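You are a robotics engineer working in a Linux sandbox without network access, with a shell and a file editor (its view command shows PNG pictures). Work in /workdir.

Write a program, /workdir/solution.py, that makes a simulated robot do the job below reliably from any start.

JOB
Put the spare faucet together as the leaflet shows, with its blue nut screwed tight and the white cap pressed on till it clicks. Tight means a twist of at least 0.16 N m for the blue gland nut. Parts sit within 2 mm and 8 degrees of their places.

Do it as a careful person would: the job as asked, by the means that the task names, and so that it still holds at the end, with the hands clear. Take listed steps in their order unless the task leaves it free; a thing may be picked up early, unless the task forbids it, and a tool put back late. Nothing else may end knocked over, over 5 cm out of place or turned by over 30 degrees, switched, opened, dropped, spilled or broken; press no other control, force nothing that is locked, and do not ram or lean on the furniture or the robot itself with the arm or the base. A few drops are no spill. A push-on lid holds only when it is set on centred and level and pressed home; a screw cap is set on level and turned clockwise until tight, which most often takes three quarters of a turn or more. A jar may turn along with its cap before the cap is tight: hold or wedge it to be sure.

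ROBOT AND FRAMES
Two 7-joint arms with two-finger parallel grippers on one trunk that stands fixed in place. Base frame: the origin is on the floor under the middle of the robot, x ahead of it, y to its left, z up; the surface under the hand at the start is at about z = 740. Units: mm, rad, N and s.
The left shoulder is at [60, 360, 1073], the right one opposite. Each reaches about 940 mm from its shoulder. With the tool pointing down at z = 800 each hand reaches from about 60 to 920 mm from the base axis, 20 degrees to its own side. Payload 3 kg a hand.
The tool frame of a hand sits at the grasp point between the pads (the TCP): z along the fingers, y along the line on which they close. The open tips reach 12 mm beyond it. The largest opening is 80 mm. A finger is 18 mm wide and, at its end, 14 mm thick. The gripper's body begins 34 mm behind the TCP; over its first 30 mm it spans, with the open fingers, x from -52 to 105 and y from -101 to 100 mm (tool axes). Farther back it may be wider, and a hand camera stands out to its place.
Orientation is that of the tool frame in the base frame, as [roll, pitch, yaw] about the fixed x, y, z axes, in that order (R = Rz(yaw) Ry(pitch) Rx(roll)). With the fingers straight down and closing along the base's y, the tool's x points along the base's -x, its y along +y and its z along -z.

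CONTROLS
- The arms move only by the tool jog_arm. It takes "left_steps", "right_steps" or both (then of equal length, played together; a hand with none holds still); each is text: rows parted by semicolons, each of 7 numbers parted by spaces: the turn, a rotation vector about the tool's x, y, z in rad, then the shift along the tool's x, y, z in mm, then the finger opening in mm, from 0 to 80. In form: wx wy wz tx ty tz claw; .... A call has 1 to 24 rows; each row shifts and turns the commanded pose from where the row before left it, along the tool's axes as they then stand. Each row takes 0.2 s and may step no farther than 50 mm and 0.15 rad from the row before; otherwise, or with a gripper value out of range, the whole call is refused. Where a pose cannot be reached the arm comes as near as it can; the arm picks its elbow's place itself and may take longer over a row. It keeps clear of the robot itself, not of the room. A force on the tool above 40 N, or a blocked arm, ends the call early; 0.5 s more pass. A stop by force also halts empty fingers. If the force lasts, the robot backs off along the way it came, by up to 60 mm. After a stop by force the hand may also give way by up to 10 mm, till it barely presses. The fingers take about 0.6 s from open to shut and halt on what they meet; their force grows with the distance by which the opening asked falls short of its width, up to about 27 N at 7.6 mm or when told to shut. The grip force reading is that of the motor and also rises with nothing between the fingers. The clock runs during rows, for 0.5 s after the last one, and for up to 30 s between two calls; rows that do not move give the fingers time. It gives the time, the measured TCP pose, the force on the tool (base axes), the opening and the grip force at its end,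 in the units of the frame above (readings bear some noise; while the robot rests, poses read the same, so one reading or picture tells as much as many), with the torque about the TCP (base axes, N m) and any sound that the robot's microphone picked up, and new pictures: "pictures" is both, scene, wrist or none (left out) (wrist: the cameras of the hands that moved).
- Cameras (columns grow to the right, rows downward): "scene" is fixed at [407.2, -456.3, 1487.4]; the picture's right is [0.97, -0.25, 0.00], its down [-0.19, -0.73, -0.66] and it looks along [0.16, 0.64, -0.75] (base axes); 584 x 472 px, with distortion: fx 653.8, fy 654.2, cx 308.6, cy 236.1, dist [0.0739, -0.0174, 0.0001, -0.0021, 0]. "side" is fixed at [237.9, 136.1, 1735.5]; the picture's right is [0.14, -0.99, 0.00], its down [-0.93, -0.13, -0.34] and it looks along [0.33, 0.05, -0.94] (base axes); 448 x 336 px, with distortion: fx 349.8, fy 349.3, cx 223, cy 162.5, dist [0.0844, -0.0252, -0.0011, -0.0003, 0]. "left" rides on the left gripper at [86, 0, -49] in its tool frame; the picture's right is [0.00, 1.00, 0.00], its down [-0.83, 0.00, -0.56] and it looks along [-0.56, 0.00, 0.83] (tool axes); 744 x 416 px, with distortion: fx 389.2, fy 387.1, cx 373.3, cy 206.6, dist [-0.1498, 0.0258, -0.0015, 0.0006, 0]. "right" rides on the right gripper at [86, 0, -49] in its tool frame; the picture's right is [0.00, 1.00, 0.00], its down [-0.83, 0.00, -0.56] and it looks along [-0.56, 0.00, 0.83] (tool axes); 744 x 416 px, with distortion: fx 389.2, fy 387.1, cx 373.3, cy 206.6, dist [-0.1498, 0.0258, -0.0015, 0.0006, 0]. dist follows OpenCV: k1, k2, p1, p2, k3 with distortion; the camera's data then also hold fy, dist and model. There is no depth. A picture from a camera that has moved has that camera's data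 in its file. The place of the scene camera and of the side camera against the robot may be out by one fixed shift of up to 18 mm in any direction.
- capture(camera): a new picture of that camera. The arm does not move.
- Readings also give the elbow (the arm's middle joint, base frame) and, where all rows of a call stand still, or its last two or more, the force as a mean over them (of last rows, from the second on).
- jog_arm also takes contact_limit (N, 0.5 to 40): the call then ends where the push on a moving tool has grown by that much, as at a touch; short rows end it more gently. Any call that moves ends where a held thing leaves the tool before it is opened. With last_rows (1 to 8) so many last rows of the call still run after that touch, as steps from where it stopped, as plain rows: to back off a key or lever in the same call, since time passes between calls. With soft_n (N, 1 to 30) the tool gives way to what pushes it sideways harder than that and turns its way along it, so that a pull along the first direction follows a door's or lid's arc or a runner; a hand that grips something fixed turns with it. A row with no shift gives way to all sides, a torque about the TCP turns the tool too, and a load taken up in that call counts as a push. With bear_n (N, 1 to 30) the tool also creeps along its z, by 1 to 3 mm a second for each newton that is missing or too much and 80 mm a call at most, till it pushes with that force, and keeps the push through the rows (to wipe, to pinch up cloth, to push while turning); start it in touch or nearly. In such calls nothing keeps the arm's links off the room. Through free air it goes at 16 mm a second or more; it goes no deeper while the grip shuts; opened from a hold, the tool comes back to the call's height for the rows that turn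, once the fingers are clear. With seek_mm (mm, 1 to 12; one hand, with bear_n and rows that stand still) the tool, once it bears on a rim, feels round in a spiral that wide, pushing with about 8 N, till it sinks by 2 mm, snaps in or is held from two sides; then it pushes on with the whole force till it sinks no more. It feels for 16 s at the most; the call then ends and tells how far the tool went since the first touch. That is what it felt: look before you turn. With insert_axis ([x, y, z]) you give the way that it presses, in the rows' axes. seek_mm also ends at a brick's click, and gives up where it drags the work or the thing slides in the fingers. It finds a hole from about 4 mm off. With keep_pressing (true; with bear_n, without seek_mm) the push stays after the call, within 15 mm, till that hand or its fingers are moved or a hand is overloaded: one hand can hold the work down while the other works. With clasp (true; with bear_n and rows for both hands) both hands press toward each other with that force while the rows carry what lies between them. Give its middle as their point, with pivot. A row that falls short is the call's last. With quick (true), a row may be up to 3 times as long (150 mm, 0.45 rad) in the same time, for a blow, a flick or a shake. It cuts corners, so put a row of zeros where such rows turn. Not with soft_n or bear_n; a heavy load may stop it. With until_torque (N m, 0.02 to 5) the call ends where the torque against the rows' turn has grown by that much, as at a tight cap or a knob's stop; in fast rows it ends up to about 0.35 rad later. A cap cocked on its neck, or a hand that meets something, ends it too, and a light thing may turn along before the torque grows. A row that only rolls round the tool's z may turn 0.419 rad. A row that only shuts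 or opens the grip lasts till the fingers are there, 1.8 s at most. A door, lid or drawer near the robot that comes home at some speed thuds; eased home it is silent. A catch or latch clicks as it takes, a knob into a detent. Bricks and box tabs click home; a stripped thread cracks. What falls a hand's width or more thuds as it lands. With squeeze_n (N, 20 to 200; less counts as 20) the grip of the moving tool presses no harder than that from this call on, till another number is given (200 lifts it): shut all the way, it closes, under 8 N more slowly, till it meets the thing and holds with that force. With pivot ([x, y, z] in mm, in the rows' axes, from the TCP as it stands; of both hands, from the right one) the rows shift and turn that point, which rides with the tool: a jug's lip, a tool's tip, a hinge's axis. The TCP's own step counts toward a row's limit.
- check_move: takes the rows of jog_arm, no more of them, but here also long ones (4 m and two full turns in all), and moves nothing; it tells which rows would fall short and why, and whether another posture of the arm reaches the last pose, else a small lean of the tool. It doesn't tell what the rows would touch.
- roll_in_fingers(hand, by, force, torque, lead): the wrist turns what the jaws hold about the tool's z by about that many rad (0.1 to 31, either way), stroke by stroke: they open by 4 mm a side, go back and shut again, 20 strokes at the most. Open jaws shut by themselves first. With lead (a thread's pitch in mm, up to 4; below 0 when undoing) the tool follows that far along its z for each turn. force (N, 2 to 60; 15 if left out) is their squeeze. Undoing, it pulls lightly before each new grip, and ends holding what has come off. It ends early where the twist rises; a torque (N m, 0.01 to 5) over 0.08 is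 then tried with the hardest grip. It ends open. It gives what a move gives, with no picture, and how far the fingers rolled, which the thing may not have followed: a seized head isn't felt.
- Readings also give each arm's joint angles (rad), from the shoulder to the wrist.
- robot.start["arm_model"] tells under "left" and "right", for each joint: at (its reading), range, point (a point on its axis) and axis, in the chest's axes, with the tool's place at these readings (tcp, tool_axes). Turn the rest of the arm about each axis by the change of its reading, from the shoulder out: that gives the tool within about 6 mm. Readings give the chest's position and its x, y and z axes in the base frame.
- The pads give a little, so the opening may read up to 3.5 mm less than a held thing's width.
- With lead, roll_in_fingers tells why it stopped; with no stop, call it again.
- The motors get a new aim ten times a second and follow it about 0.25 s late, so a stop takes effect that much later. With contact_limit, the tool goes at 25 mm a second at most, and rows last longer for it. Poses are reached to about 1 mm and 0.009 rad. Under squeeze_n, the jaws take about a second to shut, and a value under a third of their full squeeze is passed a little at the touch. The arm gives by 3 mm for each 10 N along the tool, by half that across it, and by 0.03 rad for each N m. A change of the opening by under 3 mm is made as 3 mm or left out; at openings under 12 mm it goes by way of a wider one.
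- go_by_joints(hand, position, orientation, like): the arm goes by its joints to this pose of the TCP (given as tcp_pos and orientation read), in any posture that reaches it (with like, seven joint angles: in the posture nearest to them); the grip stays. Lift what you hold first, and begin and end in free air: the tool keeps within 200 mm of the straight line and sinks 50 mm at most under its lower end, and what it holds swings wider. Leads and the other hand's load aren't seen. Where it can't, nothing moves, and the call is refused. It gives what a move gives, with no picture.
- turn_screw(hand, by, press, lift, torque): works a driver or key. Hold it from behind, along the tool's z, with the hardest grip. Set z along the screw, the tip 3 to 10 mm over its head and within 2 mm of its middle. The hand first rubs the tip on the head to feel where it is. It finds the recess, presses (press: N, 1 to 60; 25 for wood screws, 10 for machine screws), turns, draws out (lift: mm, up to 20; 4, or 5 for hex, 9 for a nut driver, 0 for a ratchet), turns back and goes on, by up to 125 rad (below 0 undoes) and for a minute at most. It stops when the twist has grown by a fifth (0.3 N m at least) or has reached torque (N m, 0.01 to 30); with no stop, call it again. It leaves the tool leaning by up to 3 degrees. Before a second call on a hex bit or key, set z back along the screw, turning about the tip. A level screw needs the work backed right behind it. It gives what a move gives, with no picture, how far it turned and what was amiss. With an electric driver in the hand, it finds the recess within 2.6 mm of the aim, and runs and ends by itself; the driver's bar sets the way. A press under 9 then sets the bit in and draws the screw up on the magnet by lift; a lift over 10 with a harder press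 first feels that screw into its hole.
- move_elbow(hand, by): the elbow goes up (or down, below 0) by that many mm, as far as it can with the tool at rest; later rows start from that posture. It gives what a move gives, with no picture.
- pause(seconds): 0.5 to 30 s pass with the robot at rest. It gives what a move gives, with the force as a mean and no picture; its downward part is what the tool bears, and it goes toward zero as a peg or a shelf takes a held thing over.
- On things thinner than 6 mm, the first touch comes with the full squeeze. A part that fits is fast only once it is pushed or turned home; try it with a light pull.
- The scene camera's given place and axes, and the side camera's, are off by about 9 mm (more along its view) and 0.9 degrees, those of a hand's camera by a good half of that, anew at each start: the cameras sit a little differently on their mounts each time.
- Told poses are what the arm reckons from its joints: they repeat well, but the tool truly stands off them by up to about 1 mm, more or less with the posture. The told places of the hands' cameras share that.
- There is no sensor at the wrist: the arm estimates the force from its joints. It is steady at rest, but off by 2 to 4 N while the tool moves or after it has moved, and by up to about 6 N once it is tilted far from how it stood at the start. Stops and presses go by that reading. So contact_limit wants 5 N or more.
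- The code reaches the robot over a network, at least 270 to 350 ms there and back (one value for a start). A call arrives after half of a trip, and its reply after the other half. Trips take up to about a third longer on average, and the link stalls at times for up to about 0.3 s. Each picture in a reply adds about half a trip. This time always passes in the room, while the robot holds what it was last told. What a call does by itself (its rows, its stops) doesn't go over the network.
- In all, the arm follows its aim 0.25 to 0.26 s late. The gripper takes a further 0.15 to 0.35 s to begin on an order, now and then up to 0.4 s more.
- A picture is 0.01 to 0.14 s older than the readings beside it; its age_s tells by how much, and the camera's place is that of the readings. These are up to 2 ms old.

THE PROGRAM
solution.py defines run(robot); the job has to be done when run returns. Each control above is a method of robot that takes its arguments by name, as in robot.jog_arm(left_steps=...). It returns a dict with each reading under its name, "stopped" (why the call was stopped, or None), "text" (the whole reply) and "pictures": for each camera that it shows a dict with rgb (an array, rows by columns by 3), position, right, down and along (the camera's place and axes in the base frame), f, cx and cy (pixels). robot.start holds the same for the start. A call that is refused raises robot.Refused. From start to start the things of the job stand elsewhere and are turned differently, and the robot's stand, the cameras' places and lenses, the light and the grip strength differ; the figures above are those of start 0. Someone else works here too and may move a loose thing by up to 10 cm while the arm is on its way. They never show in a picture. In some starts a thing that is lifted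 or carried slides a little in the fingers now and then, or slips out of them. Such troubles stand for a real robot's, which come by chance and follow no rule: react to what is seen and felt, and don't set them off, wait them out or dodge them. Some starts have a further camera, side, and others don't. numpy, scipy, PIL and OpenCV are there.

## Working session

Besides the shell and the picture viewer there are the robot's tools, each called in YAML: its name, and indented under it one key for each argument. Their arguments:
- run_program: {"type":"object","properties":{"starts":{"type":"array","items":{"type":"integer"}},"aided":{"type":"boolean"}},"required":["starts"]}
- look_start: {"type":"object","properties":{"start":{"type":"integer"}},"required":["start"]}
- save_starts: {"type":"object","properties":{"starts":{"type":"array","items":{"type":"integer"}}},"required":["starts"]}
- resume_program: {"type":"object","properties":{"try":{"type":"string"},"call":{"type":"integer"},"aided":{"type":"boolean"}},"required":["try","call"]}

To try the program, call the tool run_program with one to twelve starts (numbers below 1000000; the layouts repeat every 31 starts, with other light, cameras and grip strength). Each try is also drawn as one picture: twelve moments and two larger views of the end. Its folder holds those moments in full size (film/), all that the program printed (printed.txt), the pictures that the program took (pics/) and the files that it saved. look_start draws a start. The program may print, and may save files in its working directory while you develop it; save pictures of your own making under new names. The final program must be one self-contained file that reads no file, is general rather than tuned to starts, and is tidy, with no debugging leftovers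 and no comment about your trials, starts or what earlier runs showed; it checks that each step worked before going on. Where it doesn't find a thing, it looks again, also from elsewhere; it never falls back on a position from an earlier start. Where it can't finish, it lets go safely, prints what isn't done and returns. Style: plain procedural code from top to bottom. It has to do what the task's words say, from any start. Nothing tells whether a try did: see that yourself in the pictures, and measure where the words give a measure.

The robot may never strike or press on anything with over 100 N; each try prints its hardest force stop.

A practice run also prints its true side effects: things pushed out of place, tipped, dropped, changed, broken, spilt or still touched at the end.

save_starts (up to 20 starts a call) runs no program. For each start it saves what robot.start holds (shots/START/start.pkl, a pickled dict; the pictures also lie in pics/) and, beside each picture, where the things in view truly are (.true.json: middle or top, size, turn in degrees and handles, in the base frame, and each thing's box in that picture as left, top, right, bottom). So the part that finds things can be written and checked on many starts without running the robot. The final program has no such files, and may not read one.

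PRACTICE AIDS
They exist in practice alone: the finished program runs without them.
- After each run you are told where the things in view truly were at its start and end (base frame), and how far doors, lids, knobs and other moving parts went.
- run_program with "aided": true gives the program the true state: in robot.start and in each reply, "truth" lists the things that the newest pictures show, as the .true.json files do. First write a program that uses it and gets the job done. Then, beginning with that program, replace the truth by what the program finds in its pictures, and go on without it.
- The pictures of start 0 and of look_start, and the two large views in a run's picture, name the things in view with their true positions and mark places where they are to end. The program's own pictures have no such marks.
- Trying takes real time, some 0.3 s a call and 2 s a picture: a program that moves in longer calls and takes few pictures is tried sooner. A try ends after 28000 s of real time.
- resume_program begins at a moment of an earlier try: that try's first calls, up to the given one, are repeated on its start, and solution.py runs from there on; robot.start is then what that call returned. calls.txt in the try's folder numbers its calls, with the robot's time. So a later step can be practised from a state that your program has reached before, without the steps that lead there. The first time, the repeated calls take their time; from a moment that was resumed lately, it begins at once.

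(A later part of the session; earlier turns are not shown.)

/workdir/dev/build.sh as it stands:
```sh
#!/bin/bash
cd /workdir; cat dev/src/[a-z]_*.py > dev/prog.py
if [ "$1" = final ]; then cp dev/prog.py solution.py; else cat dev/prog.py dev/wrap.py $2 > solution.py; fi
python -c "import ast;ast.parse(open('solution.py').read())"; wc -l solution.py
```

```bash
cd /workdir; cat dev/src/d_plan.py
```

```text
# ---------------------------------------------------------------- choosing a grip

def clearance(points, p, yaw, lean, opening):
    """How near the hand in this pose comes to any of the points."""
    half = opening / 2
    finger = [[(-9, half, -8), (9, half + 15, TIP)], [(-11, half, -34), (11, half + 28, -8)]]
    q = (points - p) @ frame(yaw, lean)
    q[:, 1] = np.abs(q[:, 1])
    room = 60.0
    for low, high in finger + HAND:
        near = q[np.all((q > np.subtract(low, room)) & (q < np.add(high, room)), axis=1)]
        room = np.linalg.norm(near - np.clip(near, low, high), axis=1).min(initial=room)
    return room


def obstacles(but=None, near=None):
    others = [part_points(name, part)[::3] for name, part in world['parts'].items() if name != but]
    points = np.vstack([world['fixed']] + others)
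    return points if near is None else points[np.linalg.norm(points[:, :2] - near[:2], axis=1) < 300]


def hidden_share(name, p, yaw, lean):
    """How much of the part's rim the faucet hides from the camera of a hand in this pose."""
    radius, _, top = PARTS[name]['drums'][0]
    camera = p + frame(yaw, lean) @ CAMERA
    rim = arc(radius, top, 0, 165, 12)[0] + world['parts'][name]['pose'][:3] - camera
    others = world['faucet'] - camera
    along = others @ rim.T / np.sum(rim ** 2, axis=1)
    aside = np.sum(others ** 2, axis=1)[:, None] - along ** 2 * np.sum(rim ** 2, axis=1)
    return np.mean(np.any((aside < 4 ** 2) & (along < 1), axis=0))


def over_tips(lean):
    """The height of the TCP over the lowest corner of the fingertips."""
    return TIP * np.cos(np.radians(lean)) + 8.5 * np.sin(np.radians(abs(lean)))


def fitting_yaw(name, turned):
    """The hand's yaw over the faucet when it holds the part turned by so much against itself."""
    middle = bearing('left', world['bore']) if world['lean'] else 0
    if name == 'disc':                    # its windows lie across the spout
        return middle + wrap(world['spout'] + 90 - turned - middle, 180)
    if name == 'lever':
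        return wrap(world['spout'] - turned)
    return wrap(world['spout'], 90) if name == 'spindle' else 0.0


def possible_grips(name):
    """Ways to hold the part, whatever the room: the place of the fingertips against it, the hand's
    yaw and lean, the lean to set it down with, the width held and a price for being awkward."""
    yaw, tipped = world['parts'][name]['pose'][3], world['parts'][name]['tipped']
    width, tips, radius = PARTS[name]['width'], PARTS[name]['tips'], PARTS[name]['drums'][0][0]
    leans = {world['lean'], 0, 9, 16, 24, 31, -12, -24, -34, -42, -49}
    turns, lowest = range(0, 360, 10), tips if name == 'spindle' else 2
    if tipped == 90:
        turns = (yaw, yaw + 180)
        tips = lowest = 2 if name == 'spindle' else max(2, radius - 9)
    if tipped and name == 'lever':        # stood on the end of its handle, it topples the right way up
        yield (0, 0, lowest), yaw, 32, -80, width, -100
    elif tipped:                          # rocking the hand turns the part by a quarter
        for turn in turns[:1] if tipped == 90 and name in ('spindle', *FACES) else turns:
            yield (0, 0, lowest), turn, -48, 32, width, -100
    if tipped == 90:                      # gripped askew, it turns itself in line
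        turns = [yaw + turn for turn in range(0, 360, 20) if name != 'spindle' or abs(wrap(turn, 180)) <= 20]
    if name == 'lever':                   # by its hub, by its handle, or from any side by the hub's top
        for lean, end in itertools.product(leans, (0, 180)):
            for turn in (0, 8, -8, 18, -18):
                yield (0, 0, tips), yaw + end + turn, lean, lean, width, abs(lean) + 0.3 * abs(turn)
            yield 40 * spin(yaw)[:, 0] + (0, 0, 1.5), yaw + end, lean, lean, 14, 20 + abs(lean)
        for turn in [] if tipped else turns:
            yield (0, 0, HANDLE[2] + 0.6), turn, 0, 0, width, 30
    else:
        for lean, turn in itertools.product(leans, turns):
            steep = abs(lean) > 20
            for back in (0, 8 if name == 'spindle' else 5)[:1 + (steep and tipped != 90)]:
                place = (0, 0, lowest if steep else tips) - back * np.sign(lean) * spin(turn)[:, 0]
                awkward = abs(lean + 30) + 3 * abs(wrap(turn - yaw, 180)) if tipped == 90 else abs(lean) + 2 * back
                yield place, turn, lean, lean, width, awkward


def over_grip(grip, height):
    """A place that high over the grip from which the hand's camera has the part in view."""
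    back = 0.7 * height * np.tan(np.radians(max(0, -grip['lean'])))
    return grip['p'] + spin(grip['yaw']) @ (back, 0, height)


def reachable_grips(name):
    """The grips that a hand can reach, with their prices. A direct one takes the part straight on to the faucet."""
    part, grips = world['parts'][name], list(possible_grips(name))
    if part.get('rough'):
        grips = [grip for grip in grips if grip[2] == grip[3]]
    if near_plate(part['pose'], 40) and part['pose'][2] == TABLE:          # shallow grips clear the plate
        grips += [((*tips[:2], PLATE[1, 2] + 2.6), *rest, price + 150) for tips, *rest, price in grips if tips[2] < 7]
    for (tips, yaw, lean, release, width, price), hand in itertools.product(grips, SHOULDER):
        p = part['pose'][:3] + tips + (0, 0, over_tips(lean))
        middle = bearing(hand, p) - 40 * SIDE[hand]
        yaw = middle + wrap(yaw - middle)
        grip = dict(hand=hand, p=p, yaw=yaw, lean=lean, release=release, width=width)
        if not (in_reach(hand, p, yaw, lean) and in_reach(hand, over_grip(grip, 55), yaw, lean)):
            continue
        final = fitting_yaw(name, wrap(part['pose'][3] - yaw))
        usual = np.allclose(tips, (0, 0, PARTS[name]['tips'])) and not (part['tipped'] or part.get('rough'))
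        grip['direct'] = (hand == 'left' and lean == world['lean'] and usual and not near_plate(part['pose'], 10)
                          and abs(final) <= 70 and in_reach(hand, on_axis(40), final, lean))
        price += 0.15 * abs(final) if grip['direct'] else 100 + 15 * (hand == 'right')
        price += 0.1 * abs(yaw - bearing(hand, p))
        price += 60 * sum(same_grip(grip, failed, 25) for failed in world['failed'])
        price -= 60 * same_grip(grip, dict(world[hand], hand=hand), 3)
        for gap, dearer in [(17, 0), (10, 25)]:
            yield dict(grip, price=price + dearer, opening=width + gap)


def choose_grip(name):
    """The cheapest grip, with a price also on being short of room or of sight; None if there is none."""
    points, best = obstacles(name, world['parts'][name]['pose']), None
    for grip in sorted(reachable_grips(name), key=lambda grip: grip['price']):
        if best and grip['price'] >= best['price']:
            break
        room = min(clearance(points, over_grip(grip, height), grip['yaw'], grip['lean'], grip['opening']) for height in (0, 55))
        if room > 2.5 - same_grip(grip, dict(world[grip['hand']], hand=grip['hand']), 3):
            grip['price'] += 3 * max(0, 20 - room) + 20 * max(0, 8 - room)
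            grip['price'] += 250 * hidden_share(name, over_grip(grip, 40), grip['yaw'], grip['lean'])
            grip['room'] = room
            if not best or grip['price'] < best['price']:
                best = grip
    return best


def same_grip(one, other, angle):
    return (one['hand'] == other['hand'] and np.linalg.norm(one['p'][:2] - other['p'][:2]) < 8
            and abs(one['yaw'] - other['yaw']) < angle and abs(one['lean'] - other['lean']) < angle / 2)


def way_out(name, grip):
    """The shortest level shift of the gripped part that leaves nothing over it."""
    points, own = obstacles(name, grip['p']), part_points(name, world['parts'][name])[::3]
    tall = points[points[:, 2] > TABLE + 25]
    for far, direction in itertools.product(range(0, 100, 6), range(0, 360, 30)):
        shift = far * spin(direction)[:, 0]
        if (cdist(tall[:, :2], (own + shift)[:, :2]).min(initial=99) > 5
                and clearance(points, grip['p'] + shift, grip['yaw'], grip['lean'], grip['width']) > 2.5):
            return shift
    raise Trouble('it is hemmed in')


# ---------------------------------------------------------------- taking and setting down

def search(name):
    """Look for the part all over the table, from other places each time.

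    Lying on or against something of its colour, it shows only as a change, which gives a rough place.
    """
    world['fallen'] = name
    for shift, turn in SURVEYS:
        if name in note_parts(survey(shift, turn)):
            return
    matches = []
    for first in world['first']:
        travel('left', *first['stance'])
        matches += spot_parts(shoot('left'), first)
    matches = [match for match in matches
               if match['score'] > 0.45 and not any(same_place(match, part) for part in world['parts'].values())]
    if not matches:
        raise Lost(f'the {name} is nowhere to be seen')
    world['parts'][name] = dict(max(matches, key=lambda match: match['score']), rough=True)


def look_closely(cam, name):
    """Spot and measure the part in a picture. A fit counts for less where the part was not also spotted."""
    before, spotted = world['parts'][name], note_parts([cam])
    seen = name in spotted
    if world['parts'][name]['tipped'] == 90 or not seen and any(same_place(before, other) for other in spotted.values()):
        return dict(quality=float(seen))
    sight = measure_part(cam, name, [world['parts'][name]['pose'], before['pose']][:1 + seen])
    print('   look', seen, round(sight['quality'], 2), np.round(sight['pose'], 1)) if sight['quality'] < 0.55 else None
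    sight['quality'] -= 0.15 * (not seen)
    if sight['quality'] > 0.35:
        world['parts'][name]['pose'] = sight['pose']
    return sight


def inspect(name):
    """Find out how a part lies that may have fallen: on its side from straight above, upside down from a slant."""
    hand, place = 'left', world['parts'][name]['pose'][:3]
    az = bearing(hand, place)
    p, yaw, lean = view_pose(place, 180, az - (180 if distance(hand, place) > 700 else 90), -32)
    world[hand]['opening'] = 80
    travel(hand, drawn_in(hand, p, yaw, lean), yaw, lean)
    note_parts([shoot(hand)])
    world['fallen'] = None
    if world['parts'][name]['tipped'] == 90 or name not in FACES:
        return
    for turn in (0, -60, 60, -120, -180):
        p = world['parts'][name]['pose'][:3] + (0, 0, 50)
        travel(hand, drawn_in(hand, p, az + turn, 0), az + turn, 0)
        cam = shoot(hand)
        sight = look_closely(cam, name)
        if sight['quality'] > 0.45:
            world['parts'][name]['tipped'] = 180 * upside_down(cam, name, sight['pose'])
            return


def approach(name):
    """Bring a hand over the part, until two looks agree on how to grip it or its place can be had only roughly."""
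    grip, looks, unclear = None, 0, []
    for _ in range(12):
        if name not in world['parts']:
            search(name)
            if any(same_place(world['parts'][name], part) for part in unclear):
                world['parts'][name]['rough'] = True
        rough = world['parts'][name].get('rough')
        if name == world['fallen'] and not rough:
            inspect(name)
        last, grip = grip, choose_grip(name)
        if not grip:
            raise Trouble('no hand can get at it')
        hand = grip['hand']
        looks = looks + 1 if last and same_grip(grip, last, 5) else 0
        if looks == 2 and np.linalg.norm(grip['p'] - last['p']) < 3:
            return grip
        if looks:
            looks = 1
            low = 22 + grip['lean'] + max(0, world[hand]['mount'][2])
            move_exactly(hand, over_grip(grip, low if grip['direct'] else 50), grip['yaw'])
        else:
            world['failed'].append(grip)
            if not (world[hand].get('calibrated') or world['parts'][name]['tipped'] == 90 or rough):
                calibrate(hand, world['parts'][name]['pose'], lambda cam, _: look_closely(cam, name))
            world[hand]['opening'] = grip['opening']
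            travel(hand, over_grip(grip, 55), grip['yaw'], grip['lean'])
            world['failed'].pop()
        if rough:
            return grip
        if look_closely(shoot(hand), name)['quality'] <= 0.35:
            unclear.append(world['parts'].pop(name))
            grip = None
    raise Trouble('it was not seen clearly')


def square_spindle(p):
    """Shut the fingers on the spindle's square, which turns it in line with them unless they jam on its corners."""
    hand, points = 'left', obstacles('spindle', p)
    yaw, lean, opening = (world[hand][key] for key in ('yaw', 'lean', 'opening'))
    lower(hand, p)
    for turn in (0, 30, -30):
        if turn and not (in_reach(hand, p, yaw + turn, lean) and clearance(points, p, yaw + turn, lean, opening) > 2.5):
            continue
        move_exactly(hand, p, yaw + turn)
        square = abs(set_fingers(hand, 0) - SQUARE) < 1
        if square and turn:
            move(hand, p, yaw)
        set_fingers(hand, opening)
        if square:
            return
    raise Trouble('its square could not be turned')


def grasp(name, grip):
    """Go down on the part and shut the fingers. One that is not held as expected has to be set down and looked at."""
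    hand, p, part = grip['hand'], grip['p'], world['parts'][name]
    lower(hand, p)
    width = set_fingers(hand, 0)
    if not 4 < width < 2 * PARTS[name]['drums'][0][0] + 2:
        set_fingers(hand, grip['opening'])
        raise Trouble('the fingers did not shut on it')
    unsure = part.get('rough') or abs(width - grip['width']) > 2.5
    if unsure:
        grip = dict(grip, width=width, release=grip['lean'], direct=False)
    if unsure or part['tipped'] or near_plate(p, 10):
        world['fallen'] = name
    del world['parts'][name]
    here, axes = measured(hand)
    world['held'] = dict(grip, name=name, tipped=part['tipped'], turned=part['pose'][3] - grip['yaw'],
                         offset=(part['pose'][:3] - here) @ axes * (1, 0, 1), points=(part_points(name, part) - here) @ axes)
    debug_shot(hand)


def take(name):
    """Grip the part and lift it. Returns whether it can go straight on to the faucet."""
    grip = approach(name)
    hand, p, out = grip['hand'], grip['p'], way_out(name, grip)
    world['failed'].append(grip)
    move(hand, p + (0, 0, 22), grip['yaw'])
    if name == 'spindle' and grip['direct']:          # turning it in the bore would drag the disc round
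        square_spindle(p + (0, 0, 15))
    grasp(name, grip)
    world['failed'].clear()
    if out.any():
        print('  out', np.round(out))
        move(hand, p + (0, 0, 3))
        move(hand, p + out + (0, 0, 3))
    rise(hand)
    return world['held']['direct']


def let_go():
    held = world.pop('held')
    set_fingers(held['hand'], held['width'] + 17)
    rise(held['hand'])


def free_spots():
    """Bare places on the table within the left hand's easy reach, the roomiest first."""
    grid = level_grid(MAP_CORNER, MAP_SIZE, CELL, TABLE)[::4, ::4]
    bare = ndimage.distance_transform_edt(np.pad(world['bare'], 1))[1:-1:4, 1:-1:4] * CELL
    near = np.linalg.norm(grid - world['bore'], axis=2) < 400
    spots = grid[(bare > 45) & near & (np.abs(distance('left', grid) - 630) < 100)]
    points = obstacles()
    gaps = cdist(spots[:, :2], points[:, :2]) - 60 * (points[:, 2] > TABLE + 30)
    far = np.linalg.norm(spots - on_axis(-105) + (170, 0, 0), axis=1)
    return spots[np.argsort(0.05 * far - np.minimum(gaps.min(axis=1), 100))]


def landings():
    """Poses of the hand that put the held part on a free spot, each with how the part then lies."""
    held = world['held']
    hand, name, lean = held['hand'], held['name'], held['release']
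    tipped, turned = held['tipped'], held['turned']
    if lean != held['lean']:
        tipped, turned = (0, 180) if name == 'lever' else (tipped - 90, 0)
    for spot, turn in itertools.product(free_spots(), (0, 40, -40, 80, -80)):
        yaw = az = bearing(hand, spot)
        if lean < -60:
            yaw -= 90 * SIDE[hand]
        elif name == 'lever' or tipped:
            wanted = bearing('left', spot) - 90 if tipped else world['spout']
            yaw += SIDE[hand] * np.clip(wrap(SIDE[hand] * (wanted - turned - az) + 40) - 40, -170, 100)
        yaw += turn
        axes = frame(yaw, lean)
        p = spot - np.r_[(axes @ held['offset'])[:2], min((held['points'] @ axes[2]).min(), -over_tips(lean) - 3)]
        if (in_reach(hand, p, yaw, lean) and distance(hand, wrist_at(p, yaw, lean)) > 450
                and clearance(obstacles(name, p), p, yaw, lean, held['width'] + 17) > 15):
            yield p, yaw, dict(pose=np.r_[spot, yaw + turned], tipped=tipped)


def set_down():
    """Put the held part on a free spot, where the next grip is a good one."""
    held, choices = world['held'], []
    hand, name = held['hand'], held['name']
    for p, yaw, part in itertools.islice(landings(), 40):
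        world['parts'][name] = part
        choices.append(((choose_grip(name) or dict(price=np.inf))['price'], p, yaw, part))
        if choices[-1][0] < 60:
            break
    if not choices:
        raise Trouble('there is no free spot on the table')
    _, p, yaw, world['parts'][name] = min(choices, key=lambda choice: choice[0])
    travel(hand, p + (0, 0, 15), yaw, held['release'])
    move(hand, p - (0, 0, 1), step=2, contact_limit=6)
    let_go()
```

```bash
cd /workdir; cat dev/src/e_steps.py; cat dev/wrap.py
```

```text
# ---------------------------------------------------------------- fitting a part

def tcp_for(height, yaw):
    """The TCP that puts the held part's foot on the bore's axis, that high over the rim."""
    return on_axis(height) - frame(yaw, world['lean']) @ world['held']['offset']


def press(force, **options):
    """Push down with this force; returns how far the hand sank."""
    before = measured('left')[0][2]
    jog('left', [[0] * 6] * 6, bear_n=force, **options)
    adopt_pose('left')
    return before - world['left']['p'][2]


def press_cap():
    for force in (14, 20, 26):
        if 'snap' not in world['heard']:
            press(force)
    if 'snap' not in world['heard']:
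        raise Trouble('it did not click')


def touch_top(height, yaw):
    """Bring the shut fingertips down on to what ends that high over the rim; returns where the TCP should then be."""
    hand, top = 'left', on_axis(height + TIP)
    world[hand]['opening'] = 0
    travel(hand, top + (0, 0, 14), yaw, world['lean'])
    move(hand, top - (0, 0, 3), step=1.5, contact_limit=7)
    return top


def put_on(name):
    """Bring the held part down the bore's axis, as far as it goes or the fingers can follow it."""
    hand, part = 'left', PARTS[name]
    top = 0 if 'spindle' in world['todo'] else SPINDLE_TOP
    goal = -4 if name == 'nut' else max(part['seat'], 0.8 - part['tips'])
    yaw = fitting_yaw(name, world['held']['turned'])
    travel(hand, tcp_for(top + 12, yaw), yaw, world['lean'])
    debug_shot(hand)
    move_exactly(hand, tcp_for(top + 2, yaw))
    aim = tcp_for(goal, yaw)
    move(hand, aim - (0, 0, 0 if goal > part['seat'] and name != 'nut' else 2), step=1.5, contact_limit=7)
    short = measured(hand)[0][2] - aim[2]
    print(name, 'short', round(short, 1)) if abs(short) > 1.5 else None
    for _ in range(2):
        if short > 2.5:
            short -= press(8, seek_mm=3)
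            print('  after seek', round(short, 1))
    if short > (2.5 if top == 0 and name != 'spindle' else 7):
        raise Trouble('it does not go in')
    if name == 'cap':
        press_cap()
    let_go()


def look_at_faucet(back, height, turn=0):
    """A picture from this far beside the bore's axis and this high over the rim, or the nearest in reach."""
    hand = 'left'
    az = bearing(hand, world['bore'])
    for nearer, yaw in itertools.product(range(0, 200, 4), (turn, az + 45, az + 80)):
        p = on_axis(height) - spin(yaw) @ (back, 0, 0) - frame(yaw, 0) @ eye(hand) - spin(az) @ (nearer, 0, 0)
        if in_reach(hand, p, yaw, 0):
            travel(hand, p, yaw, 0)
            return shoot(hand)
    raise Trouble('the faucet is out of reach')


def lever_error():
    """How far the lever's handle points off the spout, or None if there is no handle."""
    direction, width = direction_of([look_at_faucet(90, 160)], 'blue', 52, PARTS['lever']['seat'] + 5)
    print('lever', round(direction, 1), round(width, 1)) if abs(direction) < 178 or not 14 < width < 19 else None
    return wrap(direction - world['spout']) if 10 < width < 25 else None


def shows_top(cam, name):
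    """Whether the picture of the faucet shows the part's top where it belongs."""
    part, away = PARTS[name], heading(cam, world['bore'])
    radius, _, top = part['drums'][0]
    if name == 'strainer':
        points = np.vstack([arc(r, 1.5, away, 80)[0] for r in (3, 5, 7)])
    else:
        points = arc(0.8 * radius, top, away + 180 * (part['seat'] > -15), 70)[0]
    tones = sample(cam['tones'], project(cam, points + on_axis(part['seat'])))
    rim = sample(cam['tones'], project(cam, arc(16.3, 0, away, 110)[0] + world['bore']))
    light = tones[:, 0] - np.median(rim[:, 0])
    matches = {'strainer': light > -1.25, 'seat ring': light < -1.2, 'disc': light > -0.8}
    share = np.mean(matches.get(name, colour_masks(tones)[part['colour']]))
    print('  seen', name, round(share, 2), np.round(np.median(light), 2)) if share < 0.9 else None
    return share > 0.6


def clear_mouth(name):
    """If the part has stuck in the bore's mouth, take it back to the table. Returns whether the mouth was free."""
    hand, lean = 'left', world['lean']
    cam = look_at_faucet(70, 100)
    wall = np.vstack([arc(15.5, -depth, heading(cam, world['bore']), 55)[0] for depth in (2, 5, 8)])
    share = np.mean(colour_masks(sample(cam['tones'], project(cam, wall + world['bore'])))['brass'])
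    print('  mouth', name, round(share, 2)) if share < 0.97 else None
    if share > 0.8:
        return True
    world['parts'][name] = dict(pose=np.r_[on_axis(-14), 0], tipped=90, rough=True)
    grip = dict(hand=hand, p=on_axis(over_tips(lean) + 1.5), yaw=0, lean=lean, opening=45)
    world[hand]['opening'] = grip['opening']
    travel(hand, grip['p'] + (0, 0, 25), 0, lean)
    grasp(name, grip)
    set_down()
    return False


def seen_in_place(name):
    if name == 'lever':
        return lever_error() is not None
    deep = PARTS[name]['seat'] < -15
    if deep and name != 'spindle' and not clear_mouth(name):
        return False
    view = (30, 125) if deep else (60, 140)
    return any(shows_top(look_at_faucet(*view, turn), name) for turn in (0, -50))


def align_disc():
    """Turn the disc in the bore under one finger, until its windows lie across the spout."""
    hand, finger, top = 'left', np.array([0, -22, TIP]), PARTS['disc']['seat'] + 11
    for allowed in (3, 3, 4, 5, 6):
        windows = disc_windows(look_at_faucet(30, 125), on_axis(PARTS['disc']['seat']), 9)
        error = wrap(windows - world['spout'] - 90, 180)
        print('  disc', round(error, 1))
        if abs(error) < allowed:
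            return
        world[hand]['opening'] = 30
        yaw = bearing(hand, world['bore']) + 20
        p = on_axis(top) - frame(yaw, world['lean']) @ finger
        travel(hand, p + (0, 0, 25), yaw, world['lean'])
        lower(hand, p + (0, 0, 3))
        press(6)
        twist = world[hand]['axes'].T @ (0, 0, -np.radians(np.clip(1.2 * error, -40, 40)) / 6)
        jog(hand, [[*twist, 0, 0, 0]] * 6, bear_n=6, pivot=finger.tolist())
        adopt_pose(hand)
    raise Trouble('its windows do not lie across the spout')


def seat_spindle():
    """Press the parts home through the spindle, whose height tells if they all lie flat."""
    hand, top = 'left', touch_top(SPINDLE_TOP, fitting_yaw('spindle', 0))
    for force in (12, 25):
        press(force)
        high = world[hand]['p'][2] - top[2]
        print('  spindle high', round(high, 1)) if not -1.6 < high < 0 else None
        if high < 1.8:
            break
    move_exactly(hand, top + (0, 0, 14))
    if abs(high) > 2.5:
        raise Trouble('the parts in the bore do not lie flat')
    set_fingers(hand, 24)
    square_spindle(top - (0, 0, 17))


def screw_nut():
    """Turn the nut down by quarter turns, until twice in a row it holds against more twist than is asked for."""
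    hand, lean = 'left', world['lean']
    p, yaw = on_axis(over_tips(lean)), bearing(hand, world['bore']) + 45
    world[hand]['opening'] = 54
    travel(hand, p + (0, 0, 25), yaw, lean)
    lower(hand, p)
    held = 0
    for _ in range(20):
        move_exactly(hand, p, yaw, lean)
        set_fingers(hand, 0)
        stopped = move(hand, p - (0, 0, 1), yaw - 90, until_torque=0.3)
        turned = yaw - world[hand]['yaw']
        world['screwed'] += turned
        held = held + 1 if stopped and turned < 35 else 0
        set_fingers(hand, 54)
        if held == 2:
            break
    print('  nut', round(world['screwed']), held)
    if held < 2 or world['screwed'] < 800:
        raise Trouble('the nut did not run down and tighten')


def straighten_lever():
    """Shut the fingers on the handle over the spout until it points along it."""
    hand = 'left'
    for allowed in (3, 4, 6):
        error = lever_error()
        if error is None:
            break
        if abs(error) < allowed:
            return
        world[hand]['opening'] = 70
        p = on_axis(PARTS['lever']['seat'] - 2 + TIP) + 45 * spin(world['spout'])[:, 0]
        travel(hand, p + (0, 0, 25), wrap(world['spout'], 180), 0)
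        lower(hand, p)
        set_fingers(hand, 14)
        set_fingers(hand, 40)
    raise Trouble('the lever does not point along the spout')


def finish_cap():
    """A cap that came out of the fingers on the lever has still to be pressed home."""
    if 'snap' not in world['heard']:
        touch_top(PARTS['cap']['seat'] + PARTS['cap']['drums'][-1][2], 0)
        press_cap()
    straighten_lever()


FINISH = {'disc': align_disc, 'spindle': seat_spindle, 'nut': screw_nut, 'lever': straighten_lever, 'cap': finish_cap}


def recover():
    """Get the hands free and up after a step that failed. The part in question has to be found anew."""
    for name in world['todo'][:1]:
        world['parts'].pop(name, None)
    for hand in SHOULDER:
        opening = world['reply'][hand + '_opening']
        if 'held' not in world and opening > world[hand]['opening'] + 2:
            set_fingers(hand, opening + 10)
        rise(hand)
        if abs(world['reply'][hand + '_joint angles'][4]) > 1.8:
            unwind(hand)
    if 'held' in world:
        if world['reply'][world['held']['hand'] + '_opening'] > world['held']['width'] - 5:
            set_down()
        else:
            let_go()


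def persist(step, tries):
    """Do the step with the first of these arguments, and with the next whenever it fails."""
    for arguments in tries:
        try:
            return step(*arguments)
        except Trouble as trouble:
            reason = trouble
            print(f'{world["todo"][0]}: {trouble}')
            recover()
    raise Lost(reason)


def fit(name):
    """Fetch the part and put it on, unless a try that was cut short has left it in its place."""
    if name not in world['parts'] and world['brought'] == name and seen_in_place(name):
        return
    for _ in range(6):
        if take(name):
            break
        set_down()
    else:
        raise Trouble('it could not be brought to lie as needed')
    world.update(brought=name, heard='')
    put_on(name)
    if not seen_in_place(name):
        raise Trouble('it is not in its place')


def prepare(shift, turn):
    """Find the faucet, the parts and what is in the way."""
    cams = survey(shift, turn)
    rough = max((spot_bore(cam) for cam in cams), key=lambda spot: spot[0])[1]
    p, yaw, lean = view_pose(rough, 260, bearing('left', rough), 0)
    travel('left', drawn_in('left', p, yaw, lean), yaw, lean)
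    bore, close = calibrate('left', np.r_[spot_bore(shoot('left'))[1], 0], measure_bore)
    world['bore'] = bore[:3]
    world['spout'], width = direction_of(close, 'brass', 45, -30)
    if not 8 < width < 50:
        raise Trouble('the spout was not seen')
    world['faucet'] = np.vstack(faucet_pieces())
    cams = [mounted(cam, world['left']['mount']) for cam in cams]
    world['first'] = cams + [cam for cam in close if cam['stance'][0][2] > RIM + 65]
    note_parts(cams)
    map_obstacles(cams)
    aslant = bearing('left', bore) + 46
    world['lean'] = next((lean for lean in range(20) if in_reach('left', on_axis(CARRY - RIM), aslant, lean)), 20)


def run(robot):
    world.clear()
    world.update(robot=robot, reply=robot.start, parts={}, todo=list(PARTS), failed=[], fixed=np.zeros((0, 3)),
                 brought=None, fallen=None, screwed=0.0, heard='')
    for hand in SHOULDER:
        world[hand] = dict(opening=80.0, mount=np.zeros(6))
        adopt_pose(hand)
    try:
        persist(prepare, SURVEYS)
        for name in PARTS:
            persist(fit, [[name]] * 8)
            if name in FINISH:
                persist(FINISH[name], [[]] * 3)
            world['todo'].remove(name)
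            fitted = dict(pose=np.r_[on_axis(PARTS[name]['seat']), world['spout']], tipped=0)
            world['fixed'] = np.vstack([world['fixed'], part_points(name, fitted)[::2]])
    except (Trouble, Lost, robot.Refused) as trouble:
        print(f'Not done: {", ".join(world["todo"])} ({trouble})')
    try:
        recover()
        for hand in ('right', 'left'):
            park(hand)
    except (Trouble, robot.Refused) as trouble:
        print(f'The hands could not be moved clear ({trouble})')




# ======== development logging (not part of the program)
import pickle as _pickle, sys as _sys, time as _time
_KEY={'strainer':'strainer','seat ring':'seat ring','disc':'valve disc','spindle':'spindle','packing ring':'packing','nut':'gland','lever':'faucet lever','cap':'lever cap'}
_log={'n':0,'truth':{}}
class _Spy:
    def __init__(s,r): s.r=r; s.start=r.start; s.Refused=r.Refused
    def __getattr__(s,k):
        f=getattr(s.r,k)
        def g(**kw):
            r=f(**kw); _log['call']=_log.get('call',0)+1
            if isinstance(r,dict) and 'left_tcp_pos' in r and k!='capture':
                h='right' if 'right_steps' in kw or kw.get('hand')=='right' else 'left'; fr=_sys._getframe(1); st=[]
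                while fr and fr.f_code.co_name!='run': st.append(fr.f_code.co_name); fr=fr.f_back
                A=Rotation.from_euler('xyz',r[h+'_orientation']).as_matrix()
                open('log.txt','a').write(f"{_log['call']} {r['clock']} {'<'.join(st[1:5])} {h[0]} {r[h+'_tcp_pos']} y{np.degrees(np.arctan2(-A[0,1],A[1,1])):.1f} l{np.degrees(np.arcsin(-A[2,0])):.1f} F{r[h+'_contact_force']} Tz{r[h+'_wrist_torque'][2]} o{r[h+'_opening']} e{np.round(r[h+'_elbow']).astype(int)} { {a:b for a,b in kw.items() if 'steps' not in a} or ''} {r.get('heard') or ''} {(r.get('stopped') or '')[:110]}\n")
            if k=='capture':
                fr=_sys._getframe(2); fr=fr.f_back if fr.f_code.co_name=='debug_shot' else fr; h=kw['camera']; tag=fr.f_code.co_name; name=world['todo'][0].replace(' ','') if world.get('todo') else 'end'
                for t in r.get('truth',[]): _log['truth'][t['name']]=t
                p=dict(r['pictures'][h]); p['rgb']=cv2.imencode('.png',p['rgb'])[1]
                W={q:world[q] for q in ('held','bore','lean','spout','parts','todo','fallen') if q in world}
                _log['n']+=1
                _pickle.dump(dict(pic=p,hand=h,arm=dict(world[h]),reply={a:b for a,b in world['reply'].items() if a not in('pictures','arm_model','truth')},truth=r.get('truth'),world=W),open(f"p{_log['n']:03d}_{name}_{tag}.pkl",'wb'))
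                if 'held' in world and r.get('truth'):
                    H=world['held']; t=[t for t in r['truth'] if _KEY[H['name']] in t['name']]
                    if t:
                        t=t[0]; P,A=measured(h); c=np.array(t['centre'],float)
                        if H['name']=='lever': c-=28.5*spin(t['yaw'])[:,0]
                        c[2]-=t['size'][2]/2 if t['tilt']<1 else PARTS[H['name']]['drums'][-1][2]/2
                        e=(c-P)@A-H['offset']
                        if (np.abs(e).max()>1.9 or t['tilt']>2) and not H['tipped']: print('   ~slid',H['name'],tag,_log['n'],np.round(e,1),'tilt',t['tilt'],'yaw',round(wrap(t['yaw']-world[h]['yaw']-H['turned'])))
            elif isinstance(r,dict):
                if k=='move_elbow': _log['el']=_log.get('el',0)+1; False and print('   ~elbow',world['reply'][kw['hand']+'_elbow'],r[kw['hand']+'_elbow'],r['stopped'],round(r['clock']-world['reply']['clock'],1),np.round(np.array(r[kw['hand']+'_tcp_pos'])-world['reply'][kw['hand']+'_tcp_pos'],1))
                if r.get('heard'): print('   ~heard',r['heard'],r['clock'])
                if r.get('stopped') and 'as much as was asked' not in r['stopped'] and 'torque grew' not in r['stopped'] and 'it sank' not in r['stopped'] and k=='jog_arm': print('   ~stop',r['clock'],r['stopped'][:150],r['left_tcp_pos'],r['left_opening'])
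                _log['elbow']=max(_log.get('elbow',(0,0)),(round(r['left_elbow'][1]),r['clock'])); _log['q7']=max(_log.get('q7',0),abs(r['left_joint angles'][6]) if k=='jog_arm' else 0)
            return r
        return g
def debug_shot(hand): shoot(hand)
_run=run; _choose=choose_grip; _prepare=prepare
def choose_grip(name):
    c=_choose(name)
    if not c or 'held' in world: return c
    k=(name,c['hand'],c['lean'],c['direct'],round(c['yaw']/8),round(c['p'][0]/20))
    k=(name,c['hand'],c['lean'],c['direct'],round(c['yaw']/25),round(c['p'][0]/50))
    if k!=_log.get('c') and (not c['direct'] or c['room']<8): print('  plan',name,c['hand'][0],round(c['yaw']),round(c['lean']),'' if c['direct'] else f"relay {c['release']} w{c['width']}",f"r{c['room']:.0f}"*bool(c['room']<15),*np.round(world['parts'][name]['pose'][[0,1,3]]).astype(int),world['parts'][name]['tipped'] or '')
    _log['c']=k; return c
def prepare(*a):
    _prepare(*a); print('prepared',np.round(world['bore'][:2],1),round(world['spout'],1),'lean',world['lean'],'missing',[n for n in PARTS if n not in world['parts']])
    _pickle.dump({k:v for k,v in world.items() if k not in('robot','reply')},open('world.pkl','wb'))
def run(robot):
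    t=_time.process_time()
    try: _run(_Spy(robot))
    finally: print('END',_log.get('el'),'elbow',_log.get('elbow'),'q7',_log.get('q7'),'cpu',round(_time.process_time()-t),'pics',_log['n'],'todo',world.get('todo'))
```

```bash
cd /workdir; dev/build.sh; tail -3 solution.py; ls runs | tail -8
```

```text
1473 solution.py
    t=_time.process_time()
    try: _run(_Spy(robot))
    finally: print('END',_log.get('el'),'elbow',_log.get('elbow'),'q7',_log.get('q7'),'cpu',round(_time.process_time()-t),'pics',_log['n'],'todo',world.get('todo'))
051_start329
051_start330
051_start331
051_start332
052_start329
052_start331
052_start332
052_start333
```

run_program:
  starts: [334,335,336,337,338,339]
  aided: true

```text
start 334: the program ran to its end; ended at 953 s after 579 calls; force stops 0; side effects: none; picture: runs/053_start334/film.png
truly, at the start (base frame, mm): steel strainer cup middle [720.0, 271.0, 746.0], turned -60.0 degrees; black seat ring middle [538.0, -7.0, 745.0], turned 55.0 degrees; white valve disc middle [765.0, -77.0, 745.0], turned 103.0 degrees; brass spindle middle [679.0, 79.0, 766.0], turned -90.0 degrees; red packing ring middle [648.0, 244.0, 745.0], turned 162.0 degrees; blue faucet lever middle [757.0, -155.0, 746.0], turned 0.0 degrees; blue gland nut middle [764.0, 161.0, 748.0], turned -126.0 degrees; white lever cap middle [658.0, 167.0, 746.0], turned -83.0 degrees
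truly, at the end (base frame, mm): steel strainer cup middle [820.0, 70.0, 800.0], turned -54.0 degrees; black seat ring middle [820.0, 70.0, 811.0], turned 97.0 degrees; white valve disc middle [820.0, 70.0, 822.0], turned 90.0 degrees; brass spindle middle [820.0, 70.0, 854.0], turned -91.0 degrees; red packing ring middle [820.0, 70.0, 841.0], turned 171.0 degrees; blue faucet lever middle [792.0, 70.0, 867.0], turned 180.0 degrees; blue gland nut middle [820.0, 70.0, 844.0], turned -71.0 degrees; white lever cap middle [820.0, 70.0, 880.0], turned -63.0 degrees
  via 60
  via 60
  calibrated left 7 0.34 [ 3.9 -0.3  1.1]
prepared [819.9  70. ] -180.0 lean 8 missing []
  via 57
  seen strainer 0.84 -0.91
  via 57
  plan disc r 20 0 relay 0 w26.5  764 -77 0 
   look True 0.48 [707.6 -72.5 740.  162.5]
   look False 0.07 [ 704.6  -70.7  740.  -166.3]
  calibrated right 6 12.52 [-11.1  45.1  36.2]
disc: the looks of the right camera do not agree
  via 57
  disc 0.3
  via 36
  via 39
  via 38
  nut 1080 2
  plan lever r -5 0 relay 0 w22  730 -154 355 
  calibrated right 7 0.7 [1.6 2.3 6.7]
   ~heard snap 927.3
  via 34
END 5 elbow (363, 288.2) q7 2.878 cpu 22 pics 81 todo []

start 335: the program ran to its end; ended at 684 s after 436 calls; force stops 0; side effects: none; picture: runs/053_start335/film.png
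truly, at the start (base frame, mm): steel strainer cup middle [737.0, 488.0, 746.0], turned 159.0 degrees; black seat ring middle [617.0, 78.0, 745.0], turned 6.0 degrees; white valve disc middle [461.0, 336.0, 745.0], turned -10.0 degrees; brass spindle middle [680.0, 281.0, 766.0], turned 29.0 degrees; red packing ring middle [627.0, 420.0, 745.0], turned -105.0 degrees; blue faucet lever middle [711.0, 59.0, 746.0], turned -130.0 degrees; blue gland nut middle [575.0, -21.0, 748.0], turned 77.0 degrees; white lever cap middle [623.0, 195.0, 746.0], turned -99.0 degrees
truly, at the end (base frame, mm): steel strainer cup middle [720.0, 170.0, 800.0], turned 152.0 degrees; black seat ring middle [720.0, 170.0, 811.0], turned -4.0 degrees; white valve disc middle [720.0, 170.0, 822.0], turned 91.0 degrees; brass spindle middle [720.0, 170.0, 854.0], turned 91.0 degrees; red packing ring middle [720.0, 170.0, 841.0], turned -115.0 degrees; blue faucet lever middle [692.0, 170.0, 867.0], turned -179.0 degrees; blue gland nut middle [720.0, 170.0, 844.0], turned 122.0 degrees; white lever cap middle [720.0, 170.0, 880.0], turned -64.0 degrees; faucet leaflet middle [931.0, 292.0, 873.0], turned -77.0 degrees; fan wheel middle [620.0, -360.0, 761.0], turned -90.0 degrees
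  calibrated left 7 0.65 [ 4.6 -5.5 -0.1]
prepared [719.9 170.2] -180.0 lean 0 missing []
   ~slid disc put_on 28 [-2.7  0.8  0.2] tilt 0 yaw -180
disc short 4.4
  after seek 0.6
  disc 1.6
  spindle high 0.5
  nut 1098 2
  plan cap l -30 24 relay 24 w17 r8 622 192 0 
   ~heard snap 669.9
END 1 elbow (398, 93.8) q7 1.536 cpu 21 pics 61 todo []

start 336: the program ran to its end; ended at 856 s after 551 calls; force stops 0; side effects: none; picture: runs/053_start336/film.png
truly, at the start (base frame, mm): steel strainer cup middle [533.0, -8.0, 746.0], turned 132.0 degrees; black seat ring middle [583.0, -210.0, 745.0], turned 34.0 degrees; white valve disc middle [602.0, -120.0, 745.0], turned 139.0 degrees; brass spindle middle [368.0, -25.0, 766.0], turned -170.0 degrees; red packing ring middle [561.0, 93.0, 745.0], turned 32.0 degrees; blue faucet lever middle [682.0, -247.0, 746.0], turned -116.0 degrees; blue gland nut middle [573.0, 203.0, 748.0], turned -19.0 degrees; white lever cap middle [581.0, 345.0, 746.0], turned 28.0 degrees; fan wheel middle [570.0, -460.0, 761.0], turned -90.0 degrees; blower side plate middle [737.0, -459.0, 765.0], turned -70.0 degrees
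truly, at the end (base frame, mm): steel strainer cup middle [670.0, 70.0, 800.0], turned 131.0 degrees; black seat ring middle [670.0, 70.0, 811.0], turned 85.0 degrees; white valve disc middle [670.0, 70.0, 822.0], turned -89.0 degrees; brass spindle middle [670.0, 70.0, 854.0], turned -89.0 degrees; red packing ring middle [670.0, 70.0, 841.0], turned 106.0 degrees; blue faucet lever middle [642.0, 69.0, 867.0], turned -179.0 degrees; blue gland nut middle [670.0, 70.0, 844.0], turned 0.0 degrees; white lever cap middle [670.0, 70.0, 880.0], turned 28.0 degrees; fan wheel middle [570.0, -460.0, 761.0], turned -90.0 degrees; faucet leaflet middle [896.0, 161.0, 873.0], turned -82.0 degrees
  calibrated left 7 0.5 [-0.3 -3.7  0.7]
prepared [669.7  70.1] -180.0 lean 0 missing []
  disc 2.1
   ~slid spindle grasp 34 [-2.1 -0.1 -0.5] tilt 0 yaw -139
spindle short 14.9
  after seek -0.0
  plan packing ring l -30 24 relay 24 w26.5  561 94 0 
  nut 1083 2
  plan lever r 80 0 relay 0 w22  690 -228 260 
  calibrated right 7 0.63 [-2.4 -5.1  5.3]
   look True 0.31 [443.6  33.  740.  351. ]
   ~heard snap 842.8
END 3 elbow (361, 856.3) q7 2.039 cpu 23 pics 78 todo []

start 337: the program ran to its end; ended at 771 s after 481 calls; force stops 0; side effects: none; picture: runs/053_start337/film.png
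truly, at the start (base frame, mm): steel strainer cup middle [552.0, 62.0, 746.0], turned -149.0 degrees; black seat ring middle [784.0, 167.0, 745.0], turned -89.0 degrees; white valve disc middle [641.0, 181.0, 745.0], turned -166.0 degrees; brass spindle middle [623.0, 97.0, 766.0], turned 31.0 degrees; red packing ring middle [569.0, 7.0, 745.0], turned -75.0 degrees; blue faucet lever middle [578.0, -72.0, 746.0], turned 118.0 degrees; blue gland nut middle [702.0, -77.0, 748.0], turned 77.0 degrees; white lever cap middle [707.0, 233.0, 746.0], turned 102.0 degrees; faucet leaflet middle [915.0, 14.0, 873.0], turned -91.0 degrees; blower side plate middle [737.0, -459.0, 765.0], turned -70.0 degrees; fan wheel middle [570.0, -460.0, 761.0], turned -90.0 degrees
truly, at the end (base frame, mm): steel strainer cup middle [670.0, 71.0, 800.0], turned -59.0 degrees; black seat ring middle [670.0, 70.0, 811.0], turned -114.0 degrees; white valve disc middle [670.0, 70.0, 822.0], turned -92.0 degrees; brass spindle middle [670.0, 70.0, 854.0], turned 179.0 degrees; red packing ring middle [670.0, 70.0, 841.0], turned -95.0 degrees; blue faucet lever middle [642.0, 71.0, 867.0], turned 179.0 degrees; blue gland nut middle [670.0, 70.0, 844.0], turned 112.0 degrees; white lever cap middle [670.0, 70.0, 880.0], turned 112.0 degrees; fan wheel middle [570.0, -460.0, 761.0], turned -90.0 degrees
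  calibrated left 7 0.59 [ 7.5  4.5 10. ]
prepared [669.7  70.3] -180.0 lean 0 missing []
  plan strainer l -210 0  r6 552 64 0 
   look False 0.0 [550.5  60.2 740.    0. ]
   ~slid seat ring grasp 30 [ 0.3 -0.5 -2.1] tilt 1 yaw -89
   ~slid seat ring put_on 31 [-0.4 -0.8 -2.2] tilt 1 yaw -89
  disc -1.6
  plan spindle l -90 31 relay 31 w11 r7 623 98 0 
  out [3. 5. 0.]
  via 60
  nut 1078 2
   ~heard snap 755.4
END 7 elbow (370, 298.9) q7 2.995 cpu 37 pics 70 todo []

start 338: the program ran to its end; ended at 749 s after 467 calls; force stops 0; side effects: none; picture: runs/053_start338/film.png
truly, at the start (base frame, mm): steel strainer cup middle [451.0, 247.0, 746.0], turned -50.0 degrees; black seat ring middle [541.0, 210.0, 745.0], turned -102.0 degrees; white valve disc middle [656.0, 282.0, 745.0], turned -92.0 degrees; brass spindle middle [663.0, -80.0, 766.0], turned 52.0 degrees; red packing ring middle [665.0, 31.0, 745.0], turned 54.0 degrees; blue faucet lever middle [580.0, 1.0, 746.0], turned 12.0 degrees; blue gland nut middle [547.0, 143.0, 748.0], turned 116.0 degrees; white lever cap middle [701.0, 349.0, 746.0], turned 49.0 degrees
truly, at the end (base frame, mm): steel strainer cup middle [670.0, 120.0, 800.0], turned -31.0 degrees; black seat ring middle [670.0, 120.0, 811.0], turned -48.0 degrees; white valve disc middle [670.0, 120.0, 822.0], turned -90.0 degrees; red packing ring middle [670.0, 120.0, 841.0], turned -15.0 degrees; blue faucet lever middle [642.0, 120.0, 867.0], turned 180.0 degrees; blue gland nut middle [670.0, 120.0, 844.0], turned -172.0 degrees; white lever cap middle [670.0, 120.0, 880.0], turned 48.0 degrees; fan wheel middle [570.0, -410.0, 761.0], turned -90.0 degrees; faucet leaflet middle [895.0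, 118.0, 873.0], turned -97.0 degrees
  calibrated left 7 0.38 [ 0.9  2.6 -8.7]
prepared [669.6 121.9] -180.0 lean 0 missing []
   ~slid disc grasp 28 [-0.7 -2.   0.5] tilt 0 yaw 180
  disc -0.1
   ~slid packing ring grasp 41 [ 3.7 -0.5 -0.9] tilt 1 yaw 55
   ~slid packing ring put_on 42 [ 2.1 -1.7  3. ] tilt 0 yaw 55
  nut 1083 2
   ~heard thud 602.1
   ~stop 602.1 stopped in row 5 (left hand): the held thing left the tool; the commanded pose is now the measured one [552.3, -1.7, 907.5] 0.0
lever: stopped in row 5 (left hand): the held thing left the tool; the commanded pose is now the measured one
   ~slid cap put_on 67 [-0.  -2.   0.8] tilt 0 yaw 48
cap short 2.5
   ~heard snap 737.1
  after seek 1.2
END 6 elbow (396, 179.3) q7 2.398 cpu 20 pics 69 todo []

start 339: the program ran to its end; ended at 859 s after 539 calls; force stops 0; side effects: none; picture: runs/053_start339/film.png
truly, at the start (base frame, mm): steel strainer cup middle [566.0, 145.0, 746.0], turned -88.0 degrees; black seat ring middle [628.0, 97.0, 745.0], turned 6.0 degrees; white valve disc middle [620.0, 192.0, 745.0], turned -105.0 degrees; brass spindle middle [656.0, 7.0, 766.0], turned -48.0 degrees; red packing ring middle [489.0, 262.0, 745.0], turned -171.0 degrees; blue faucet lever middle [717.0, -91.0, 746.0], turned 13.0 degrees; blue gland nut middle [782.0, 209.0, 748.0], turned -83.0 degrees; white lever cap middle [524.0, 94.0, 746.0], turned -93.0 degrees
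truly, at the end (base frame, mm): steel strainer cup middle [720.0, 70.0, 800.0], turned -81.0 degrees; black seat ring middle [720.0, 70.0, 811.0], turned 95.0 degrees; white valve disc middle [720.0, 70.0, 822.0], turned -91.0 degrees; brass spindle middle [720.0, 70.0, 854.0], turned -89.0 degrees; red packing ring middle [720.0, 70.0, 841.0], turned -162.0 degrees; blue faucet lever middle [692.0, 69.0, 867.0], turned -179.0 degrees; blue gland nut middle [720.0, 70.0, 844.0], turned -50.0 degrees; white lever cap middle [720.0, 70.0, 880.0], turned -63.0 degrees; fan wheel middle [620.0, -460.0, 761.0], turned -90.0 degrees
  calibrated left 7 0.52 [ 1.9 -4.1 14.1]
prepared [720.9  70. ] -180.0 lean 0 missing []
  plan strainer l -10 0 relay 0 w26.5  566 147 0 
  plan seat ring l -50 31 relay 31 w26.5 r13 628 98 0 
  plan seat ring l -50 31 relay 31 w26.5 r10 631 95 0 
   ~slid seat ring grasp 30 [ 2.9 -0.5 -2.3] tilt 0 yaw 6
  out [ 6. 10.  0.]
  via 60
   ~slid seat ring grasp 33 [ 2.3 -0.1 -1.5] tilt 0 yaw 55
  disc -0.2
  plan spindle l 70 16 relay 16 w11  656 8 0 
  spindle high 0.2
  nut 1083 2
cap short 1.6
   ~heard snap 844.3
END 11 elbow (366, 222.8) q7 2.119 cpu 26 pics 74 todo []
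```

```bash
cd /workdir; cat dev/x_over.py; for s in 331 332 333; do echo == $s; cat runs/052_start$s/printed.txt | cut -c1-200 | head -40; cat runs/052_start$s/detail.txt | cut -c1-220 | head -30; done
```

```text
import builtins as _b
def print(*a,**k): _b.print(*a,file=open('detail.txt','a'))
_put_on=put_on; _dropped=set()
def put_on(name):
    if name in _dropped or name not in _NAMES: return _put_on(name)
    _dropped.add(name); rng=np.random.default_rng(int(world['bore'][0]*1000)+len(name)+len(_dropped))
    top = 0 if 'spindle' in world['todo'] else SPINDLE_TOP; yaw = fitting_yaw(name, world['held']['turned'])
    p=tcp_for(top+12,yaw); h=rng.uniform(0,1); p[2]=p[2]-8+h*(CARRY-p[2]+8); p[:2]+=rng.normal(0,0.7+2*h,2)
    travel('left',p,yaw,world['lean']); set_fingers('left',world['held']['width']+8); set_fingers('left',0)
    r=world['robot'].r.capture(camera='scene'); t=[t for t in r['truth'] if _KEY[name] in t['name']]
    s=f"{name} h{p[2]-RIM:.0f} p{_log['n']} -> "+(f"{np.round(np.array(t[0]['centre'])-on_axis(0)).astype(int).tolist()} t{t[0]['tilt']} y{t[0]['yaw']}" if t else '?')
    _b.print(s); print('#',s)
    raise Trouble('dropped')
_run0=_run
def _run(robot):
    _run0(robot); _b.print([l for l in open('detail.txt') if 'Not done' in l or 'could not' in l])
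== 331
strainer h49 p15 -> [-42, 263, -99] t0 y18.0
seat ring h64 p33 -> [-82, 18, -100] t0 y-162.0
disc h72 p54 -> [0, 0, -2] t40 y-115.0
['Not done: disc, spindle, packing ring, nut, lever, cap (the hand met something on its way down)\n']
  calibrated left 7 0.46 [ 3.2 -5.1 -3.7]
prepared [670.3  69.8] -180.0 lean 0 missing []
# strainer h49 p15 -> [-42, 263, -99] t0 y18.0
strainer: dropped
  seen strainer 0.0 -1.77
  seen strainer 0.0 -1.75
   ~slid strainer put_on 28 [ 0.6 -0.3  3.9] tilt 0 yaw 15
   ~heard thud 243.0
# seat ring h64 p33 -> [-82, 18, -100] t0 y-162.0
seat ring: dropped
  seen seat ring 0.02 -1.11
  seen seat ring 0.55 -1.22
  plan seat ring l -60 31 relay 31 w26.5 r5 589 90 0 
  out [ 0. 18.  0.]
  via 60
# disc h72 p54 -> [0, 0, -2] t40 y-115.0
disc: dropped
  mouth disc 0.35
disc: the fingers did not shut on it
  mouth disc 0.92
  disc -37.8
disc: the hand met something on its way down
  disc -37.0
disc: the hand met something on its way down
  disc -34.7
disc: the hand met something on its way down
Not done: disc, spindle, packing ring, nut, lever, cap (the hand met something on its way down)
END 9 elbow (372, 166.3) q7 2.21 cpu 32 pics 60 todo ['disc', 'spindle', 'packing ring', 'nut', 'lever', 'cap']
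== 332
strainer h25 p23 -> [0, 0, -45] t0 y-69.0
seat ring h59 p28 -> [0, 0, -31] t16 y119.0
disc h33 p33 -> [0, 0, -2] t27 y91.0
['Not done: disc, spindle, packing ring, nut, lever, cap (the hand met something on its way down)\n']
  calibrated left 7 0.39 [  2.4  -1.2 -10.9]
prepared [720.3 119.7] 179.0 lean 0 missing []
   look False 0.06 [748.4 383.2 740.    0. ]
# strainer h25 p23 -> [0, 0, -45] t0 y-69.0
strainer: dropped
  seen strainer 0.88 -0.85
# seat ring h59 p28 -> [0, 0, -31] t16 y119.0
seat ring: dropped
# disc h33 p33 -> [0, 0, -2] t27 y91.0
disc: dropped
  mouth disc 0.01
disc: the fingers did not shut on it
  disc 63.4
disc: the hand met something on its way down
  disc -21.4
disc: the hand met something on its way down
  disc -29.2
disc: the hand met something on its way down
Not done: disc, spindle, packing ring, nut, lever, cap (the hand met something on its way down)
END 6 elbow (451, 136.2) q7 2.806 cpu 12 pics 39 todo ['disc', 'spindle', 'packing ring', 'nut', 'lever', 'cap']
== 333
strainer h47 p24 -> [-7, -9, 6] t0 y-130.0
['Not done: strainer, seat ring, disc, spindle, packing ring, nut, lever, cap (the strainer is nowhere to be seen)\n']
  calibrated left 7 0.41 [-7.2 -0.1 -5.6]
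prepared [669.4 119.6] -180.0 lean 0 missing []
  plan strainer l -40 9 relay 9 w26.5  853 358 0 
   ~heard thud 109.2
   ~stop 109.2 stopped in row 7 (left hand): the held thing left the tool; the commanded pose is now the measured one [756.5, 261.4, 924.6] 0.0
strainer: stopped in row 7 (left hand): the held thing left the tool; the commanded pose is now the measured one
# strainer h47 p24 -> [-7, -9, 6] t0 y-130.0
strainer: dropped
  mouth strainer 0.42
   ~stop 189.8 stopped in row 2 (left hand): the force on the tool passed its limit at 40 N (the readings are from after the stop); the commanded pose is now the mea [671.3, 133.5, 857.0] 0.0
strainer: the fingers did not shut on it
   ~heard thud 198.4
  seen strainer 0.0 -1.82
  seen strainer 0.0 -1.8
Not done: strainer, seat ring, disc, spindle, packing ring, nut, lever, cap (the strainer is nowhere to be seen)
END 5 elbow (386, 98.3) q7 1.496 cpu 17 pics 49 todo ['strainer', 'seat ring', 'disc', 'spindle', 'packing ring', 'nut', 'lever', 'cap']
```

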